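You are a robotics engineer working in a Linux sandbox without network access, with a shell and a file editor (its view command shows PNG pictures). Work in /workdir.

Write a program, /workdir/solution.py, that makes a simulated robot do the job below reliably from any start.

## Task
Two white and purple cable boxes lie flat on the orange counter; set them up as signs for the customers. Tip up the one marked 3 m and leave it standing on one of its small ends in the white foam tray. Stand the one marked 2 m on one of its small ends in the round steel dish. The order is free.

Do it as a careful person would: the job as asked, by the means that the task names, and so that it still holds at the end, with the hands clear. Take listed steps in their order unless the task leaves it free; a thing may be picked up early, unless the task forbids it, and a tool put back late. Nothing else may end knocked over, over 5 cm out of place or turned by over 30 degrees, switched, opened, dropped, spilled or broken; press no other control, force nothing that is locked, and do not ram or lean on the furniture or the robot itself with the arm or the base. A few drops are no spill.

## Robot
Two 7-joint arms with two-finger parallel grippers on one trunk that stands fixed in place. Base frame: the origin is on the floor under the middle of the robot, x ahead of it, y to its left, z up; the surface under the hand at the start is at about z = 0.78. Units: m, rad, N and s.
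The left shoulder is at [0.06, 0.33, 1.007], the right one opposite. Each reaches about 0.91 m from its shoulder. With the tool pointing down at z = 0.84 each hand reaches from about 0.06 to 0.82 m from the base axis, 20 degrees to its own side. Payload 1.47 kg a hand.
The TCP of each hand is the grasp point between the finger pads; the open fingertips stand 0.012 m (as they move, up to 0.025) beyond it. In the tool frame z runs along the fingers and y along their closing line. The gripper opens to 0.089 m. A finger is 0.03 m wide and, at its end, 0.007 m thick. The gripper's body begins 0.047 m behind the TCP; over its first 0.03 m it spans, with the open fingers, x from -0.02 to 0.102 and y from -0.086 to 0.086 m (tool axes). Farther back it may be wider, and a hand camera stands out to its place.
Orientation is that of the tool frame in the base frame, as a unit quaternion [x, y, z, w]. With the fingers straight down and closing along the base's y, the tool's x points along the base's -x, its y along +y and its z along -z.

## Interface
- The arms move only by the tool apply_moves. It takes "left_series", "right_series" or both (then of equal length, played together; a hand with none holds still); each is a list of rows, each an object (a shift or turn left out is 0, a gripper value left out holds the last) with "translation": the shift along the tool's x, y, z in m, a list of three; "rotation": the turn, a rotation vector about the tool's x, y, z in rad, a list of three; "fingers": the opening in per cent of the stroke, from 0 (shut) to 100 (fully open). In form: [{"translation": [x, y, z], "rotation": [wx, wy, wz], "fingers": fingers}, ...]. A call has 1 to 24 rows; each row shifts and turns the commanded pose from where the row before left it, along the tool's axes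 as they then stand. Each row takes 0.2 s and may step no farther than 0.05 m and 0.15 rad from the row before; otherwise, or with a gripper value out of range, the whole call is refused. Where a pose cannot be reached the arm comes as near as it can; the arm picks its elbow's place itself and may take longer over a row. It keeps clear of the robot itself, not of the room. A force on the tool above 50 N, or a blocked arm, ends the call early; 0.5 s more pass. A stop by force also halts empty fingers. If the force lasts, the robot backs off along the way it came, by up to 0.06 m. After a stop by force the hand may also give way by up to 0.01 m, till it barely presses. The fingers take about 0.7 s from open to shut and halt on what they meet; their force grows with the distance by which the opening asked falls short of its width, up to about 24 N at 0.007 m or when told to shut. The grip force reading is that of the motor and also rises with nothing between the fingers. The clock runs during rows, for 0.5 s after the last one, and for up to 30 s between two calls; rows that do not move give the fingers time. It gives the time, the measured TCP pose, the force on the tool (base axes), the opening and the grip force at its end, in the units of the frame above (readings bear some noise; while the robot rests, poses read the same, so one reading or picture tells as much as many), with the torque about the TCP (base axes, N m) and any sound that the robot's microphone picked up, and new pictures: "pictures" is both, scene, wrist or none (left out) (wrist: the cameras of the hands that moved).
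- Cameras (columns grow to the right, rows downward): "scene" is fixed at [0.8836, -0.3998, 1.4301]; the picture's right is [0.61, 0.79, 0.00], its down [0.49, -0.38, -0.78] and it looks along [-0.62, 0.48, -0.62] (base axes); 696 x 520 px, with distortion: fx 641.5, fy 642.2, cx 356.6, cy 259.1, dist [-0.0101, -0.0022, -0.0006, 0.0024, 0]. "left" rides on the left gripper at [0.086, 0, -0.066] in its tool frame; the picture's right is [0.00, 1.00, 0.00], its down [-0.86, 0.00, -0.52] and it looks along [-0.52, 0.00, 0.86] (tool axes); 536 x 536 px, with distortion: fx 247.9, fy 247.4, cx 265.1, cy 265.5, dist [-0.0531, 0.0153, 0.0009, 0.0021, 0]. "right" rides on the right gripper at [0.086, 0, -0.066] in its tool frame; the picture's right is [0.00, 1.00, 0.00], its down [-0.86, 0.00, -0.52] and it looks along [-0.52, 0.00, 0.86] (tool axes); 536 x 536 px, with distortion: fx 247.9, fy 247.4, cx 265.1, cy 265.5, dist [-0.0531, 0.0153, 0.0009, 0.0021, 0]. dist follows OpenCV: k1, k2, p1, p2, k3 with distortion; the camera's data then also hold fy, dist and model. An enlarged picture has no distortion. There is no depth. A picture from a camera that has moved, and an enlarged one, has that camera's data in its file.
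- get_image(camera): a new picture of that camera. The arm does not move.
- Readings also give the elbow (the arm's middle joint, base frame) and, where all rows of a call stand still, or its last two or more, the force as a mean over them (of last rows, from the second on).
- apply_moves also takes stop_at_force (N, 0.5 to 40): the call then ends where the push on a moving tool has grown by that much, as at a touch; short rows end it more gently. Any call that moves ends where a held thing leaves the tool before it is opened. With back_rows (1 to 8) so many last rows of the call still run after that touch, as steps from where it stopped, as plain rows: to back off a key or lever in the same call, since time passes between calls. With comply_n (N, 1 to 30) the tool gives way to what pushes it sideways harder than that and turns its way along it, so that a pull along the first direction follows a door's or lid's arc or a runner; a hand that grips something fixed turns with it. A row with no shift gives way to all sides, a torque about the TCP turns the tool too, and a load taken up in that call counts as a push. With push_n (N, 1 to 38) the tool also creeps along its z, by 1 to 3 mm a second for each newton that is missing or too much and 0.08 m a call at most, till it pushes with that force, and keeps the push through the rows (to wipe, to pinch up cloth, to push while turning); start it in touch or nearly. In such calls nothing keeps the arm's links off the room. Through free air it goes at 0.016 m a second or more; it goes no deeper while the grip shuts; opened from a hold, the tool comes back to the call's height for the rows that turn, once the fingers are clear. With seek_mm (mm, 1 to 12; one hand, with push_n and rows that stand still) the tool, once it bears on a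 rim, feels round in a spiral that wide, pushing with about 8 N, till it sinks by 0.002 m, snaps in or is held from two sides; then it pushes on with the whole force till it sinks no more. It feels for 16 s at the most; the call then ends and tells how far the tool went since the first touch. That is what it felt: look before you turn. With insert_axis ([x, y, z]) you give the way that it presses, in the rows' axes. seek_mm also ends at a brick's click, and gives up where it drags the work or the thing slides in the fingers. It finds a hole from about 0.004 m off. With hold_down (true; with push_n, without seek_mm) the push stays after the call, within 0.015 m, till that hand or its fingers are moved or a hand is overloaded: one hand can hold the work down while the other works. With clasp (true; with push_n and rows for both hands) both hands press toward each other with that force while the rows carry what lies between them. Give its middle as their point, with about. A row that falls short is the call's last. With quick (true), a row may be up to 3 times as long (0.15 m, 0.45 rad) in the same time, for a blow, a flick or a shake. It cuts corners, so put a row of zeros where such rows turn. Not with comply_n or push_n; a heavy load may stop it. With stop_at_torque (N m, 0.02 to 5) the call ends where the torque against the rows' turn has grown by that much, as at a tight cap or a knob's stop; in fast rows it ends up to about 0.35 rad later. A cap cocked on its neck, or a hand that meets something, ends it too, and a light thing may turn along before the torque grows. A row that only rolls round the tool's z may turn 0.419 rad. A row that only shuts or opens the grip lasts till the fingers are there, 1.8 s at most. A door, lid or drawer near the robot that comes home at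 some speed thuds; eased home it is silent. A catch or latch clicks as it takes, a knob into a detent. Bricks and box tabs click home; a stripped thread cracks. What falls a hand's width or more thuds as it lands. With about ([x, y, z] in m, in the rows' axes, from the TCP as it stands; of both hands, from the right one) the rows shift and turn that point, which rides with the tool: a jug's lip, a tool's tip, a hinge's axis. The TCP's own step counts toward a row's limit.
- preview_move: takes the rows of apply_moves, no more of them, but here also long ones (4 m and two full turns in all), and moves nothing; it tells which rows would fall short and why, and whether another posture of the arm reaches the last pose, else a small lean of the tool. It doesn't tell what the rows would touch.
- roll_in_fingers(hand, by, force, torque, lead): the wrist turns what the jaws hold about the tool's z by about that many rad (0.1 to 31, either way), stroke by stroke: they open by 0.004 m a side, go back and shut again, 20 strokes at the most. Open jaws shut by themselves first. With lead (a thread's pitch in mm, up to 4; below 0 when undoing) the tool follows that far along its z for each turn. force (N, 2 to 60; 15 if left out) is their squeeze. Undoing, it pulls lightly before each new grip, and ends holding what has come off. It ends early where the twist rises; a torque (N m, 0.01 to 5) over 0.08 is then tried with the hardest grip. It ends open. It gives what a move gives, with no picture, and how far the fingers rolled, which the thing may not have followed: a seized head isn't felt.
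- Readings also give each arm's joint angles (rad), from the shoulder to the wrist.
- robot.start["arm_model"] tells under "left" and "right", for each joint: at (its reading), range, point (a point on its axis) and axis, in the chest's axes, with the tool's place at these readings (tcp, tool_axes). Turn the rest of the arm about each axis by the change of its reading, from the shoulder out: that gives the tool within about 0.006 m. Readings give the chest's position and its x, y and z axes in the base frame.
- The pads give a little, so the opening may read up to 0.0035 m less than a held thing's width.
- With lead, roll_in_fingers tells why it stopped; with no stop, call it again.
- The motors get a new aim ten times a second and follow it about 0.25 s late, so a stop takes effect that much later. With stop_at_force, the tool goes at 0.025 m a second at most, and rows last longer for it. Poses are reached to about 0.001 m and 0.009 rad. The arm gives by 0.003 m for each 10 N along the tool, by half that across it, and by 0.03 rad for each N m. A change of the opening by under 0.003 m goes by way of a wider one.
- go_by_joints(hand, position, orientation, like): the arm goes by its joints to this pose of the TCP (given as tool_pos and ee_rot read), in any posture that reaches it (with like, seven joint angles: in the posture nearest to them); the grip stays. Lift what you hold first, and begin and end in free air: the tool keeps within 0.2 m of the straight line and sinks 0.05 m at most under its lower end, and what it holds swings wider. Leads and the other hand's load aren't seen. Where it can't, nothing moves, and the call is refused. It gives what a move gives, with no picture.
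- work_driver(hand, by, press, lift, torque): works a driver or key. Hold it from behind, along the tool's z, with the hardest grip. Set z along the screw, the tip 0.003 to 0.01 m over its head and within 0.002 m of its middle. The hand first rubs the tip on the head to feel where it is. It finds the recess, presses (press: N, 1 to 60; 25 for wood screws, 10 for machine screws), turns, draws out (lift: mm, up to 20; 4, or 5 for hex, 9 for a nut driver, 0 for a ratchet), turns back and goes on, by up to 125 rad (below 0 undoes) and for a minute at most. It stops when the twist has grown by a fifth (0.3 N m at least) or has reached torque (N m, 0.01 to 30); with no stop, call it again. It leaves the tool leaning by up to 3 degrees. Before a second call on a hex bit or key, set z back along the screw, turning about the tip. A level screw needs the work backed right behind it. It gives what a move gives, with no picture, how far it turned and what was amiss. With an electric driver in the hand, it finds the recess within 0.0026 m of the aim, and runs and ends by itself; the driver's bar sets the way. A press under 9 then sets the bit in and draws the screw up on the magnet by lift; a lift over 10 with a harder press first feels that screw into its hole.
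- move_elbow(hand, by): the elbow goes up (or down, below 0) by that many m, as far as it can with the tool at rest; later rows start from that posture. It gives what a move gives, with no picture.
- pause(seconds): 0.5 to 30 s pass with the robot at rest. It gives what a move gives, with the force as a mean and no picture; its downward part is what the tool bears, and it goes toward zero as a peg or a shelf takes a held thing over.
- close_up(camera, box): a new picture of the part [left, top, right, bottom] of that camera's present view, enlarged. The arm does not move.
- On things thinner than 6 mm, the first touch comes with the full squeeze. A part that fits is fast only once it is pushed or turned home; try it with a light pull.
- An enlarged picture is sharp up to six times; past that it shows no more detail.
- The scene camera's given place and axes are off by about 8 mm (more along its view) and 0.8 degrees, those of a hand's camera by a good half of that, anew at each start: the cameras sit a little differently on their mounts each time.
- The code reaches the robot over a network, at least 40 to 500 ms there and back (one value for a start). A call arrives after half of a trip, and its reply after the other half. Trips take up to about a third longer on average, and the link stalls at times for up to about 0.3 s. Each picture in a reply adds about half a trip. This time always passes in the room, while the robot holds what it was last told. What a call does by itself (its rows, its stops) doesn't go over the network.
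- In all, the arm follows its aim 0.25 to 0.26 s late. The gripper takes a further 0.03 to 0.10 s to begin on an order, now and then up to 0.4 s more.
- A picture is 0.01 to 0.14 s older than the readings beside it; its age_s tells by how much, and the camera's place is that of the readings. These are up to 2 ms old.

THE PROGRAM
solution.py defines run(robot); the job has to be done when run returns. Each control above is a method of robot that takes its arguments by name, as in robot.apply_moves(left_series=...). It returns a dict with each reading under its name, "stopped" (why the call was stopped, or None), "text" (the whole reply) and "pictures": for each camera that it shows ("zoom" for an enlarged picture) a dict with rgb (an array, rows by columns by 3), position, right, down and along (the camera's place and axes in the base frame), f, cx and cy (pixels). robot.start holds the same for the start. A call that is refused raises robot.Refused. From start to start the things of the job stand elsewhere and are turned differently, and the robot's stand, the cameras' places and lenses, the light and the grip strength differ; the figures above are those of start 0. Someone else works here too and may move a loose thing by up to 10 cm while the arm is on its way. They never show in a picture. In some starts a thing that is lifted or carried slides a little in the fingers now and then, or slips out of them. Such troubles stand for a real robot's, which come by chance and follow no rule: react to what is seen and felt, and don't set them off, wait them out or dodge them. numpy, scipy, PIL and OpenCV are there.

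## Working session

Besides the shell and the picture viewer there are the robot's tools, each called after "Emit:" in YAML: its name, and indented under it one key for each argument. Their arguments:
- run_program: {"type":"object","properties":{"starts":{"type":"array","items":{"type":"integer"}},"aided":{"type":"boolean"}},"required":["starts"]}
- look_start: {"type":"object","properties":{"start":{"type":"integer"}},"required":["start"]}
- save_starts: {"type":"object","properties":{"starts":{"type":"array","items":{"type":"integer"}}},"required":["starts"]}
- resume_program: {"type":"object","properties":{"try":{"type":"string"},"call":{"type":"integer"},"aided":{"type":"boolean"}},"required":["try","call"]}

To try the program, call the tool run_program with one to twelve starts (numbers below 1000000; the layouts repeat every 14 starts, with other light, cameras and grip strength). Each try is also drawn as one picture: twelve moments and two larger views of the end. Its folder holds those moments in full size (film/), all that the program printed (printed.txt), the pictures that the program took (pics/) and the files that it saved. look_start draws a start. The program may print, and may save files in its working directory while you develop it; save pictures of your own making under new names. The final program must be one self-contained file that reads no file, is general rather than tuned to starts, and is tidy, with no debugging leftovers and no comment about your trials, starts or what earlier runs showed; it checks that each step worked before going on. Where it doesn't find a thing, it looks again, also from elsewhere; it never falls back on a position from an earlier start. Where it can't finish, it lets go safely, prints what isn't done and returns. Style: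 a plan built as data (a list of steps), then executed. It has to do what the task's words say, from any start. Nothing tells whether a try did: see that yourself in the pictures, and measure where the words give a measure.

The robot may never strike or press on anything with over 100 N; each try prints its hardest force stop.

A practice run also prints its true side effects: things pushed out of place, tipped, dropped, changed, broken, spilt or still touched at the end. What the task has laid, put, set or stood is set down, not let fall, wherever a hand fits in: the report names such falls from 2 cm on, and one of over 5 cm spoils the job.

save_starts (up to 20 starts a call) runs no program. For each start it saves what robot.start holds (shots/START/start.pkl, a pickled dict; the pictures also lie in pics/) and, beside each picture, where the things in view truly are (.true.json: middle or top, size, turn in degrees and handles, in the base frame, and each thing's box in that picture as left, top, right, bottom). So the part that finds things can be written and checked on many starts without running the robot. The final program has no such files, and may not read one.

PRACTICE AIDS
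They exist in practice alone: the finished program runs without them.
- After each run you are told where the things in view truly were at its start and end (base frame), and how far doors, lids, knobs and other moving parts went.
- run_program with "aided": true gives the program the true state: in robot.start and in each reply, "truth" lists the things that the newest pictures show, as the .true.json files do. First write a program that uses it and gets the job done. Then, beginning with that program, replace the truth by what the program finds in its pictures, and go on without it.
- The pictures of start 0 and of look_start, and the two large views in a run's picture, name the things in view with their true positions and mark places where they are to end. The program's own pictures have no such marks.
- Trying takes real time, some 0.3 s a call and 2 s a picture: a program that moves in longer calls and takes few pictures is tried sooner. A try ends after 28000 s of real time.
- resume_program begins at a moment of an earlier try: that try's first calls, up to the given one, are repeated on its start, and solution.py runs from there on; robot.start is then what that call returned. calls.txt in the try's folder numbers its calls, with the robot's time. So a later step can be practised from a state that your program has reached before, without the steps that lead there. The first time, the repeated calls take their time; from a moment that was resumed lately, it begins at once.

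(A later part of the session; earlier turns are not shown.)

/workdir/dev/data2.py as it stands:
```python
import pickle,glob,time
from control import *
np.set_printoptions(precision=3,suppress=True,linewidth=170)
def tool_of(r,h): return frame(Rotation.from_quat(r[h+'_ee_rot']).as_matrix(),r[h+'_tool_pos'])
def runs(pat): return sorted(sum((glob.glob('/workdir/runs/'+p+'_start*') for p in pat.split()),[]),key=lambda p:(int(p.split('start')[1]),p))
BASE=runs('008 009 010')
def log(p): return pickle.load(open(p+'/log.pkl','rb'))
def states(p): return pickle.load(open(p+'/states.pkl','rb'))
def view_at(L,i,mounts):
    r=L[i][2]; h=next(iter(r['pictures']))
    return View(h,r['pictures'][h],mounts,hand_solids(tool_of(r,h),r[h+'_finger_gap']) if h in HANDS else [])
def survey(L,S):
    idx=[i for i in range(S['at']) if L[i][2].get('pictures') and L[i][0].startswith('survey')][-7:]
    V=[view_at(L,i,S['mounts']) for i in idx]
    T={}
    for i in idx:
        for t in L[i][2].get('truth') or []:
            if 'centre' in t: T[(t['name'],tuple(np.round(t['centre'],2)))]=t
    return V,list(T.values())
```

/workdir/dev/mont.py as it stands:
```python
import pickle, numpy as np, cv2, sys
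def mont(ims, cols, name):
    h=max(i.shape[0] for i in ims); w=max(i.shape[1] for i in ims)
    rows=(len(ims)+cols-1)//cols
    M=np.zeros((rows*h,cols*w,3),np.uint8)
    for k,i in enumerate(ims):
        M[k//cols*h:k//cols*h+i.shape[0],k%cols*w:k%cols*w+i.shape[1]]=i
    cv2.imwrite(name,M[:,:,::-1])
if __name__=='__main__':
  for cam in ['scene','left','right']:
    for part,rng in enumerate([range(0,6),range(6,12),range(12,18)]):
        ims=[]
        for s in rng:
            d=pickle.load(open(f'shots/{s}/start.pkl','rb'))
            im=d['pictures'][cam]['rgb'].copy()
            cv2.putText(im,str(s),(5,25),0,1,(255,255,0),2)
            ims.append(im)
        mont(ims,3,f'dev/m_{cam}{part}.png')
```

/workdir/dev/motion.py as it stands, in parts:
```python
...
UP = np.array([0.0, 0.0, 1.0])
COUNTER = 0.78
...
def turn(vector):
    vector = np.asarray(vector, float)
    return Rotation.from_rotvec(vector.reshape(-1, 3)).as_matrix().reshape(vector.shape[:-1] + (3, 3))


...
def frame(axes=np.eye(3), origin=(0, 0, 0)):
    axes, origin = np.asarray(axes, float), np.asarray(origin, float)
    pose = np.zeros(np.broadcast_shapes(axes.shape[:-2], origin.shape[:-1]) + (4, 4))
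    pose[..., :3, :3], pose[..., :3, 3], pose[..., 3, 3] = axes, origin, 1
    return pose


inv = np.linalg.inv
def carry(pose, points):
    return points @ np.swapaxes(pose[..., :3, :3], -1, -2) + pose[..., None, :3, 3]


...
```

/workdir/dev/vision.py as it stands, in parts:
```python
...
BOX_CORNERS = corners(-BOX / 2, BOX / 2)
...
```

```bash
cd /workdir && cmp solution.py runs/023_start47/solution.py && echo "same as the file of the last unaided batch" && grep -nE "^(import|from) " solution.py && tail -42 solution.py
```

```text
same as the file of the last unaided batch
7:import itertools
8:from collections import Counter, namedtuple
9:from functools import cached_property
11:import cv2
12:import numpy as np
13:from scipy.optimize import least_squares
14:from scipy.spatial.transform import Rotation
    def let_go(self, sign):
        self.open_fingers()
        if self.grips_box():
            raise Setback("the fingers didn't open")

    def confirm(self, sign):
        if not self.is_set(sign):
            raise Setback(f"the box isn't seen standing in the {sign.holder}")


LOOK = (Worker.clear_hands, Worker.survey)
TRANSFER = (Worker.plan_way, Worker.reach_over, Worker.take_hold, Worker.tip_up, Worker.set_down, Worker.let_go)


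def build_plan(signs):
    return [(step, sign) for sign in signs for step in (*TRANSFER, *LOOK, Worker.confirm)]


def execute(worker, plan, setbacks):
    """Runs the steps in their order and tells whether all of them worked."""
    for step, sign in plan:
        try:
            step(worker, sign)
        except (Setback, worker.robot.Refused) as trouble:
            print(f"{step.__name__}{f' ({sign.digit} m)' if sign else ''}: {trouble}")
            setbacks[sign] += 1
            return False
    return True


def run(robot):
    worker, setbacks = Worker(robot), Counter()
    for _ in range(ROUNDS):
        if execute(worker, [(step, None) for step in LOOK], setbacks):
            todo = sorted((sign for sign in SIGNS if not worker.is_set(sign)), key=lambda sign: setbacks[sign] // 4)
            if execute(worker, build_plan(todo), setbacks) and all(map(worker.is_set, SIGNS)):
                print("Both boxes stand in their places.")
                return
    execute(worker, [(Worker.clear_hands, None)], setbacks)
    for sign in SIGNS:
        if not worker.is_set(sign):
            print(f"Not done: the {sign.digit} m box doesn't stand in the {sign.holder}.")
```

Emit:
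run_program:
  starts: [48,49,50,51,52,53,54,55,56,57]
  aided: false

```text
start 48: the program ran to its end; ended at 216 s after 90 calls; force stops 0; side effects: none; picture: runs/025_start48/film.png
truly, at the start (base frame, m): boxed cable middle [0.378, -0.204, 0.795], turned 91.0 degrees; foam screen tray middle [0.61, 0.1, 0.787], turned 84.0 degrees; boxed cable middle [0.457, -0.055, 0.795], turned 89.0 degrees; steel screw dish middle [0.4, 0.147, 0.792], turned 163.0 degrees; pen pot middle [0.6, 0.28, 0.829], turned 90.0 degrees; opening pick middle [0.698, 0.21, 0.78], turned 110.0 degrees; opening pick middle [0.707, 0.169, 0.78], turned -120.0 degrees; alcohol bottle cap middle [0.79, 0.214, 0.898], turned -110.0 degrees; phone middle [0.615, -0.115, 0.784], turned 162.0 degrees; alcohol bottle middle [0.79, 0.214, 0.841], turned -110.0 degrees; red rubber band middle [0.777, 0.074, 0.781]; boxed screen guard middle [0.582, -0.395, 0.795], turned -173.0 degrees
truly, at the end (base frame, m): boxed cable middle [0.612, 0.099, 0.854], turned -96.0 degrees; foam screen tray middle [0.61, 0.1, 0.787], turned 84.0 degrees; boxed cable middle [0.401, 0.147, 0.86], turned 133.0 degrees; steel screw dish middle [0.401, 0.147, 0.792], turned 162.0 degrees; new phone screen middle [0.39, 0.55, 0.781], turned 90.0 degrees
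truly, parts that move: UV lamp start button slides from 0 (shut) to 2 (open) mm: -0 at the start, -0 to -0 on the way, -0 at the end; glue remover rod turns from 0 (shut) to 360 (open) degrees: 0 at the start, 0 to 0 on the way, 0 at the end; tweezers spring leg turns from 0 (shut) to 3 (open) degrees: -0 at the start, -0 to -0 on the way, -0 at the end
Both boxes stand in their places.

start 49: the program ran to its end; ended at 215 s after 92 calls; force stops 0; side effects: none; picture: runs/025_start49/film.png
truly, at the start (base frame, m): boxed cable middle [0.393, -0.278, 0.795], turned -124.0 degrees; foam screen tray middle [0.61, 0.05, 0.787], turned 84.0 degrees; boxed cable middle [0.479, -0.089, 0.795], turned -156.0 degrees; steel screw dish middle [0.363, 0.173, 0.792], turned 53.0 degrees; boxed screen guard middle [0.582, -0.445, 0.795], turned -173.0 degrees; phone middle [0.615, -0.165, 0.784], turned 162.0 degrees; phone middle [0.575, -0.45, 0.784], turned 176.0 degrees; stretched pink rubber band middle [0.69, -0.38, 0.787]; rubber-banded phone middle [0.706, -0.386, 0.787], turned -21.0 degrees; stretched green rubber band middle [0.702, -0.398, 0.788]; stretched green rubber band middle [0.722, -0.346, 0.787]; pink rubber band middle [0.727, -0.287, 0.781]; yellow rubber band middle [0.73, -0.303, 0.784]; stretched pink rubber band middle [0.682, -0.45, 0.789]; green rubber band middle [0.734, -0.276, 0.784]; stretched orange rubber band middle [0.721, -0.392, 0.788]
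truly, at the end (base frame, m): boxed cable middle [0.613, 0.05, 0.854], turned -96.0 degrees; foam screen tray middle [0.61, 0.05, 0.787], turned 84.0 degrees; boxed cable middle [0.364, 0.175, 0.86], turned 33.0 degrees; steel screw dish middle [0.364, 0.175, 0.792], turned 53.0 degrees; new phone screen middle [0.39, 0.5, 0.781], turned 90.0 degrees
truly, parts that move: UV lamp start button slides from 0 (shut) to 2 (open) mm: -0 at the start, -0 to -0 on the way, -0 at the end; contact cleaner spray button slides from 0 (shut) to 2 (open) mm: -0 at the start, -0 to -0 on the way, -0 at the end; tweezers spring leg turns from 0 (shut) to 3 (open) degrees: -0 at the start, -0 to -0 on the way, -0 at the end; glue remover rod turns from 0 (shut) to 360 (open) degrees: 0 at the start, 0 to 0 on the way, 0 at the end
Both boxes stand in their places.

start 50: the program ran to its end; ended at 307 s after 116 calls; force stops 0; side effects: none; picture: runs/025_start50/film.png
truly, at the start (base frame, m): boxed cable middle [0.471, -0.376, 0.795], turned -55.0 degrees; foam screen tray middle [0.66, 0.05, 0.787], turned 84.0 degrees; boxed cable middle [0.442, 0.033, 0.795], turned -68.0 degrees; steel screw dish middle [0.367, 0.169, 0.792], turned 153.0 degrees; pen pot middle [0.65, 0.23, 0.829], turned 90.0 degrees; phone middle [0.665, -0.165, 0.784], turned 162.0 degrees; opening pick middle [0.748, 0.16, 0.78], turned 110.0 degrees; opening pick middle [0.757, 0.119, 0.78], turned -120.0 degrees; boxed screen guard middle [0.632, -0.445, 0.795], turned -173.0 degrees; alcohol bottle cap middle [0.84, 0.164, 0.898], turned -110.0 degrees; new phone screen middle [0.44, 0.5, 0.781], turned 90.0 degrees; phone middle [0.625, -0.45, 0.784], turned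 176.0 degrees
truly, at the end (base frame, m): boxed cable middle [0.661, 0.052, 0.854], turned -96.0 degrees; foam screen tray middle [0.66, 0.05, 0.787], turned 84.0 degrees; boxed cable middle [0.367, 0.17, 0.861], turned -16.0 degrees; steel screw dish middle [0.367, 0.17, 0.792], turned 153.0 degrees
truly, parts that move: UV lamp start button slides from 0 (shut) to 2 (open) mm: -0 at the start, -0 to -0 on the way, -0 at the end; tweezers spring leg turns from 0 (shut) to 3 (open) degrees: -0 at the start, -0 to -0 on the way, -0 at the end; glue remover rod turns from 0 (shut) to 360 (open) degrees: 0 at the start, 0 to 0 on the way, 0 at the end
take_hold (3 m): the box is no longer where it was
Both boxes stand in their places.

start 51: the program ran to its end; ended at 354 s after 144 calls; force stops 0; side effects: none; picture: runs/025_start51/film.png
truly, at the start (base frame, m): boxed cable middle [0.423, 0.031, 0.795], turned -148.0 degrees; foam screen tray middle [0.66, 0.15, 0.787], turned 84.0 degrees; boxed cable middle [0.498, -0.177, 0.795], turned 31.0 degrees; steel screw dish middle [0.358, 0.338, 0.792], turned 80.0 degrees; phone middle [0.665, -0.065, 0.784], turned 162.0 degrees; pen pot middle [0.65, 0.33, 0.829], turned 90.0 degrees; boxed screen guard middle [0.632, -0.345, 0.795], turned -173.0 degrees; phone middle [0.625, -0.35, 0.784], turned 176.0 degrees
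truly, at the end (base frame, m): boxed cable middle [0.663, 0.15, 0.854], turned -96.0 degrees; foam screen tray middle [0.66, 0.149, 0.787], turned 84.0 degrees; boxed cable middle [0.358, 0.339, 0.859], turned 30.0 degrees; steel screw dish middle [0.359, 0.338, 0.792], turned 81.0 degrees; new phone screen middle [0.44, 0.6, 0.781], turned 90.0 degrees
truly, parts that move: tweezers spring leg turns from 0 (shut) to 3 (open) degrees: -0 at the start, -0 to -0 on the way, -0 at the end; glue remover rod turns from 0 (shut) to 360 (open) degrees: 0 at the start, 0 to 0 on the way, 0 at the end
take_hold (3 m): the box is no longer where it was
tip_up (2 m): stopped in row 14 (left hand): the held thing left the tool; the commanded pose is now the measured one
Both boxes stand in their places.

start 52: the program ran to its end; ended at 216 s after 94 calls; force stops 0; side effects: none; picture: runs/025_start52/film.png
truly, at the start (base frame, m): boxed cable middle [0.511, -0.159, 0.795], turned 130.0 degrees; foam screen tray middle [0.695, 0.104, 0.787], turned 8.0 degrees; boxed cable middle [0.469, 0.018, 0.795], turned -123.0 degrees; steel screw dish middle [0.388, 0.267, 0.792], turned 6.0 degrees; phone middle [0.665, -0.065, 0.784], turned 162.0 degrees; pen pot middle [0.65, 0.33, 0.829], turned 90.0 degrees; boxed screen guard middle [0.632, -0.345, 0.795], turned -173.0 degrees
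truly, at the end (base frame, m): boxed cable middle [0.695, 0.105, 0.854], turned -7.0 degrees; foam screen tray middle [0.695, 0.104, 0.787], turned 8.0 degrees; boxed cable middle [0.388, 0.269, 0.86], turned -38.0 degrees; steel screw dish middle [0.388, 0.268, 0.792], turned 6.0 degrees; new phone screen middle [0.44, 0.6, 0.781], turned 90.0 degrees
truly, parts that move: UV lamp start button slides from 0 (shut) to 2 (open) mm: -0 at the start, -0 to -0 on the way, -0 at the end; tweezers spring leg turns from 0 (shut) to 3 (open) degrees: -0 at the start, -0 to -0 on the way, -0 at the end; glue remover rod turns from 0 (shut) to 360 (open) degrees: 0 at the start, 0 to 0 on the way, 0 at the end; glue remover power button slides from 0 (shut) to 2 (open) mm: -0 at the start, -0 to -0 on the way, -0 at the end
Both boxes stand in their places.

start 53: the program ran to its end; ended at 513 s after 187 calls; force stops 0; side effects: none; picture: runs/025_start53/film.png
truly, at the start (base frame, m): boxed cable middle [0.403, -0.281, 0.795], turned -9.0 degrees; foam screen tray middle [0.61, 0.1, 0.787], turned 84.0 degrees; boxed cable middle [0.406, -0.025, 0.795], turned 41.0 degrees; steel screw dish middle [0.383, 0.296, 0.792], turned 106.0 degrees; pen pot middle [0.6, 0.28, 0.829], turned 90.0 degrees; phone middle [0.615, -0.115, 0.784], turned 162.0 degrees
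truly, at the end (base frame, m): boxed cable middle [0.611, 0.098, 0.854], turned -96.0 degrees; foam screen tray middle [0.61, 0.099, 0.787], turned 84.0 degrees; boxed cable middle [0.383, 0.294, 0.859], turned 27.0 degrees; steel screw dish middle [0.383, 0.294, 0.792], turned 105.0 degrees; new phone screen middle [0.39, 0.55, 0.781], turned 90.0 degrees
truly, parts that move: UV lamp start button slides from 0 (shut) to 2 (open) mm: -0 at the start, -0 to -0 on the way, -0 at the end; contact cleaner spray button slides from 0 (shut) to 2 (open) mm: -0 at the start, -0 to -0 on the way, -0 at the end; glue remover rod turns from 0 (shut) to 360 (open) degrees: 0 at the start, 0 to 0 on the way, 0 at the end; tweezers spring leg turns from 0 (shut) to 3 (open) degrees: -0 at the start, -0 to -0 on the way, -0 at the end
tip_up (2 m): stopped in row 8 (right hand): the held thing left the tool; the commanded pose is now the measured one
tip_up (2 m): the box slipped out of the fingers
tip_up (2 m): stopped in row 14 (right hand): the held thing left the tool; the commanded pose is now the measured one
Both boxes stand in their places.

start 54: the program ran to its end; ended at 338 s after 122 calls; force stops 0; side effects: none; picture: runs/025_start54/film.png
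truly, at the start (base frame, m): boxed cable middle [0.377, -0.176, 0.795], turned 65.0 degrees; foam screen tray middle [0.667, 0.129, 0.787], turned 87.0 degrees; boxed cable middle [0.4, 0.0, 0.795], turned 90.0 degrees; steel screw dish middle [0.418, 0.115, 0.792], turned -172.0 degrees; pen pot middle [0.65, 0.28, 0.829], turned 90.0 degrees; phone middle [0.665, -0.115, 0.784], turned 162.0 degrees; boxed screen guard middle [0.632, -0.395, 0.795], turned -173.0 degrees; phone middle [0.625, -0.4, 0.784], turned 176.0 degrees; opening pick middle [0.748, 0.21, 0.78], turned 110.0 degrees; opening pick middle [0.757, 0.169, 0.78], turned -120.0 degrees; alcohol bottle cap middle [0.84, 0.214, 0.898], turned -110.0 degrees
truly, at the end (base frame, m): boxed cable middle [0.667, 0.128, 0.854], turned -78.0 degrees; foam screen tray middle [0.668, 0.129, 0.787], turned 87.0 degrees; boxed cable middle [0.42, 0.114, 0.859], turned 134.0 degrees; steel screw dish middle [0.419, 0.114, 0.792], turned -173.0 degrees
truly, parts that move: tweezers spring leg turns from 0 (shut) to 3 (open) degrees: -0 at the start, -0 to -0 on the way, -0 at the end; glue remover rod turns from 0 (shut) to 360 (open) degrees: 0 at the start, 0 to 0 on the way, 0 at the end
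tip_up (3 m): the box has slid to the fingertips
Both boxes stand in their places.

start 55: the program ran to its end; ended at 225 s after 90 calls; force stops 0; side effects: none; picture: runs/025_start55/film.png
truly, at the start (base frame, m): boxed cable middle [0.395, -0.265, 0.795], turned 44.0 degrees; foam screen tray middle [0.629, 0.068, 0.787], turned 6.0 degrees; boxed cable middle [0.401, 0.075, 0.795], turned 12.0 degrees; steel screw dish middle [0.452, 0.232, 0.792], turned 47.0 degrees; phone middle [0.615, -0.115, 0.784], turned 162.0 degrees; boxed screen guard middle [0.582, -0.395, 0.795], turned -173.0 degrees; phone middle [0.575, -0.4, 0.784], turned 176.0 degrees; yellow rubber band middle [0.72, -0.251, 0.786]; pen pot middle [0.6, 0.28, 0.829], turned 90.0 degrees; orange rubber band middle [0.737, -0.195, 0.781]; pink rubber band middle [0.727, -0.237, 0.781]; green rubber band middle [0.734, -0.226, 0.784]; stretched pink rubber band middle [0.69, -0.33, 0.787]; yellow rubber band middle [0.73, -0.253, 0.784]; steel tweezers middle [0.753, -0.107, 0.781], turned 61.0 degrees; tweezers spring leg middle [0.755, -0.103, 0.785], turned to -0.0 degrees (shut 0.0, open 3.0)
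truly, at the end (base frame, m): boxed cable middle [0.628, 0.069, 0.854], turned 171.0 degrees; foam screen tray middle [0.629, 0.068, 0.787], turned 6.0 degrees; boxed cable middle [0.452, 0.232, 0.859], turned -6.0 degrees; steel screw dish middle [0.452, 0.232, 0.792], turned 47.0 degrees; new phone screen middle [0.39, 0.55, 0.781], turned 90.0 degrees
truly, parts that move: tweezers spring leg turns from 0 (shut) to 3 (open) degrees: -0 at the start, -0 to -0 on the way, -0 at the end; UV lamp start button slides from 0 (shut) to 2 (open) mm: -0 at the start, -0 to -0 on the way, -0 at the end; glue remover rod turns from 0 (shut) to 360 (open) degrees: 0 at the start, 0 to 0 on the way, 0 at the end
Both boxes stand in their places.

start 56: the program ran to its end; ended at 362 s after 126 calls; force stops 0; side effects: none; picture: runs/025_start56/film.png
truly, at the start (base frame, m): boxed cable middle [0.392, -0.186, 0.795], turned 55.0 degrees; foam screen tray middle [0.61, 0.1, 0.787], turned 84.0 degrees; boxed cable middle [0.408, -0.003, 0.795], turned 82.0 degrees; steel screw dish middle [0.436, 0.185, 0.792], turned 76.0 degrees; phone middle [0.615, -0.115, 0.784], turned 162.0 degrees; boxed screen guard middle [0.582, -0.395, 0.795], turned -173.0 degrees; phone middle [0.575, -0.4, 0.784], turned 176.0 degrees; yellow rubber band middle [0.72, -0.251, 0.786]; stretched pink rubber band middle [0.69, -0.33, 0.787]; pink rubber band middle [0.727, -0.237, 0.781]; orange rubber band middle [0.737, -0.195, 0.781]; green rubber band middle [0.734, -0.226, 0.784]; yellow rubber band middle [0.73, -0.253, 0.784]; stretched green rubber band middle [0.722, -0.296, 0.787]; steel tweezers middle [0.753, -0.107, 0.781], turned 61.0 degrees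; rubber-banded phone middle [0.706, -0.336, 0.787], turned -21.0 degrees
truly, at the end (base frame, m): boxed cable middle [0.607, 0.1, 0.854], turned -96.0 degrees; foam screen tray middle [0.61, 0.101, 0.787], turned 84.0 degrees; boxed cable middle [0.436, 0.185, 0.86], turned 31.0 degrees; steel screw dish middle [0.436, 0.185, 0.792], turned 76.0 degrees; new phone screen middle [0.39, 0.55, 0.781], turned 90.0 degrees
truly, parts that move: glue remover rod turns from 0 (shut) to 360 (open) degrees: 0 at the start, 0 to 0 on the way, 0 at the end; tweezers spring leg turns from 0 (shut) to 3 (open) degrees: -0 at the start, -0 to -0 on the way, -0 at the end
tip_up (2 m): the box has slid to the fingertips
Both boxes stand in their places.

start 57: the program ran to its end; ended at 216 s after 91 calls; force stops 0; side effects: none; picture: runs/025_start57/film.png
truly, at the start (base frame, m): boxed cable middle [0.532, -0.089, 0.795], turned -20.0 degrees; foam screen tray middle [0.66, 0.15, 0.787], turned 84.0 degrees; boxed cable middle [0.373, -0.161, 0.795], turned 65.0 degrees; steel screw dish middle [0.462, 0.382, 0.792], turned 175.0 degrees; pen pot middle [0.65, 0.33, 0.829], turned 90.0 degrees; phone middle [0.665, -0.065, 0.784], turned 162.0 degrees
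truly, at the end (base frame, m): boxed cable middle [0.662, 0.151, 0.854], turned -96.0 degrees; foam screen tray middle [0.66, 0.15, 0.787], turned 84.0 degrees; boxed cable middle [0.462, 0.381, 0.861], turned 35.0 degrees; steel screw dish middle [0.463, 0.381, 0.792], turned 174.0 degrees; new phone screen middle [0.44, 0.6, 0.781], turned 90.0 degrees
truly, parts that move: tweezers spring leg turns from 0 (shut) to 3 (open) degrees: -0 at the start, -0 to -0 on the way, -0 at the end; glue remover rod turns from 0 (shut) to 360 (open) degrees: 0 at the start, 0 to 0 on the way, 0 at the end; contact cleaner spray button slides from 0 (shut) to 2 (open) mm: -0 at the start, -0 to -0 on the way, -0 at the end
Both boxes stand in their places.
```

```bash
cd /workdir && echo "unaided:"; cat runs/02[135]_start*/printed.txt | sed 's/stopped in row [0-9]* ([a-z]* hand): //; s/; the commanded.*//' | sort | uniq -c; echo "tries with a drop:"; grep -lE "left the tool|slipped out" runs/02[135]_start*/printed.txt | sed 's/.*start//; s/\/.*//' | tr '\n' ' '; echo; echo "logged:"; grep -HE "left the tool|slipped out" runs/0{05,06,07,08,09,10,12,15,20,22,24}_start*/out.txt 2>/dev/null | cut -c1-105; cd dev; cat > t26.py <<'EOF'
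from data2 import *
for p in runs('008 009 010 012 024'):
    if 'left the tool' not in open(p+'/out.txt').read(): continue
    L=log(p)
    for i,(tag,k,r) in enumerate(L):
        if 'left the tool' in (r.get('stopped') or ''):
            h='left' if 'left hand' in r['stopped'] else 'right'; prev=L[i-1][2]; T=tool_of(prev,h)
            t=min([t for t in prev['truth'] if t['name']=='boxed cable'],key=lambda t:np.linalg.norm(np.array(t['centre'])-T[:3,3]))
            rows=[v for v in k.values() if isinstance(v,list)][0] if isinstance(k,dict) else None
            B=frame(turn(np.radians(t['yaw'])*UP)@turn([np.radians(t['tilt']),0,0]),t['centre']); held=inv(T)@B; low=[]
            for row in rows:
                T=T@frame(turn(row['rotation']),row['translation']); low.append(round(1000*(carry(T@held,BOX_CORNERS)[:,2].min()-COUNTER)))
            print(p[-11:],r['stopped'][:18],'lowest corner over counter, mm:',low,'force',r[h+'_contact_force'],'grip before',prev[h+'_grip_force'])
EOF
python3 t26.py
```

```text
unaided:
     34 Both boxes stand in their places.
      1 take_hold (2 m): the box is no longer where it was
      9 take_hold (3 m): the box is no longer where it was
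      1 tip_up (2 m): the box has slid to the fingertips
      2 tip_up (2 m): the box slipped out of the fingers
      7 tip_up (2 m): the held thing left the tool
      3 tip_up (3 m): the box has slid to the fingertips
tries with a drop:
29 30 32 43 51 53 
logged:
runs/007_start13/out.txt:62 l carry 11 stopped in row 2 (left hand): the held thing left the tool;  gap 0
runs/007_start13/out.txt:## 9 t 2.8 moved 0.039 [ 1.  2. 57.] tilt 0 d -13 [0.78, 0.81] 0.0002 16.9 the h
runs/007_start2/out.txt:76 r carry 12 stopped in row 2 (right hand): the held thing left the tool; gap 0.
runs/007_start2/out.txt:## 9 t 4.3 moved 0.053 [-12.  30.  45.] tilt 0 d -13 [0.78, 0.81] 0.0001 20.6  th
runs/009_start2/out.txt:!! tip_up 2 Setback('stopped in row 7 (right hand): the held thing left the tool;
runs/012_start2/out.txt:!! tip_up 2 Setback('stopped in row 10 (right hand): the held thing left the tool
runs/012_start6/out.txt:!! tip_up 3 Setback('stopped in row 7 (left hand): the held thing left the tool; 
runs/024_start2/out.txt:!! tip_up 2 Setback('stopped in row 13 (right hand): the held thing left the tool
/009_start2 stopped in row 7 ( lowest corner over counter, mm: [32, 42, 50, 50, 50, 49, 49, 49, 48, 48, 48, 48, 48, 48] force [-0.1, -0.1, -0.5] grip before 27.4
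/012_start2 stopped in row 10  lowest corner over counter, mm: [19, 19, 19, 19, 19, 20, 20, 20, 20, 20, 20, 21, 21, 21] force [-1.4, 1.7, -0.7] grip before 28.2
/024_start2 stopped in row 13  lowest corner over counter, mm: [27, 27, 27, 27, 26, 26, 26, 26, 26, 26, 25, 25, 25, 25] force [0.7, 0.3, 0.6] grip before 27.5
/012_start6 stopped in row 7 ( lowest corner over counter, mm: [28, 28, 28, 28, 28, 28, 27, 27, 27, 27, 28, 37, 46, 56] force [2.2, 1.2, 0.4] grip before 28.0
```

View /workdir/runs/025_start53/film.png

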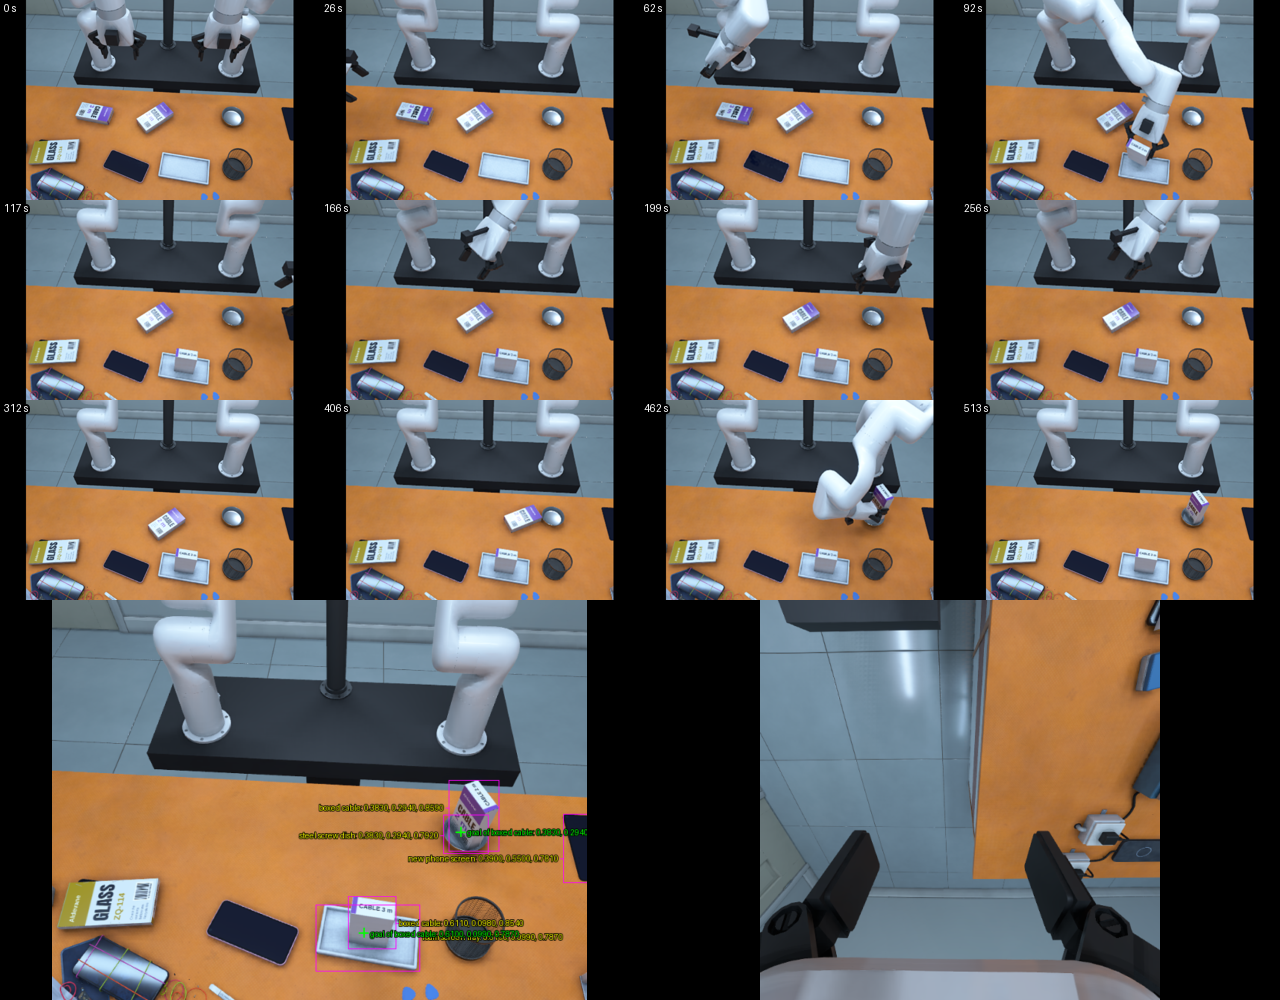

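```bash
cd /workdir && cmp solution.py runs/025_start57/solution.py && cmp solution.py runs/021_start24/solution.py && echo "solution.py is the tested file" && cd dev && python3 - <<'EOF'
import cv2
from mont import mont
ims=[]
for s in range(48,58):
    a=cv2.imread(f'/workdir/runs/025_start{s}/film.png')[600:1000,52:587,::-1].copy()
    cv2.putText(a,str(s),(5,25),0,0.9,(255,255,0),2); ims.append(cv2.resize(a,None,fx=.75,fy=.75,interpolation=cv2.INTER_AREA))
mont(ims,4,'g.png')
EOF
```

```text
solution.py is the tested file
```

View /workdir/dev/g.png

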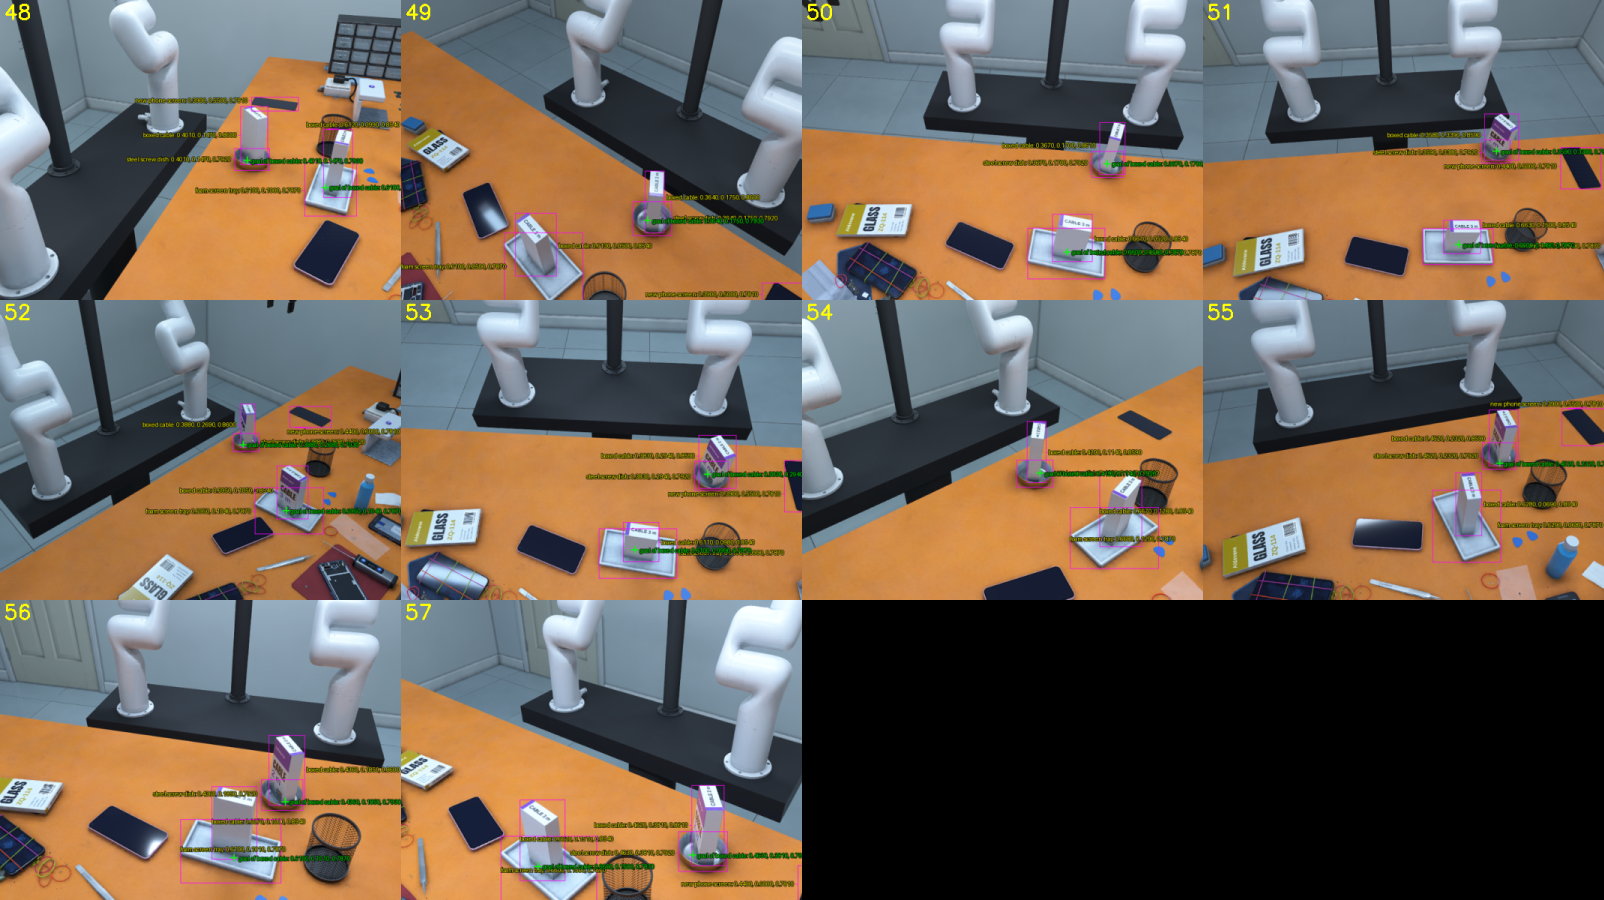

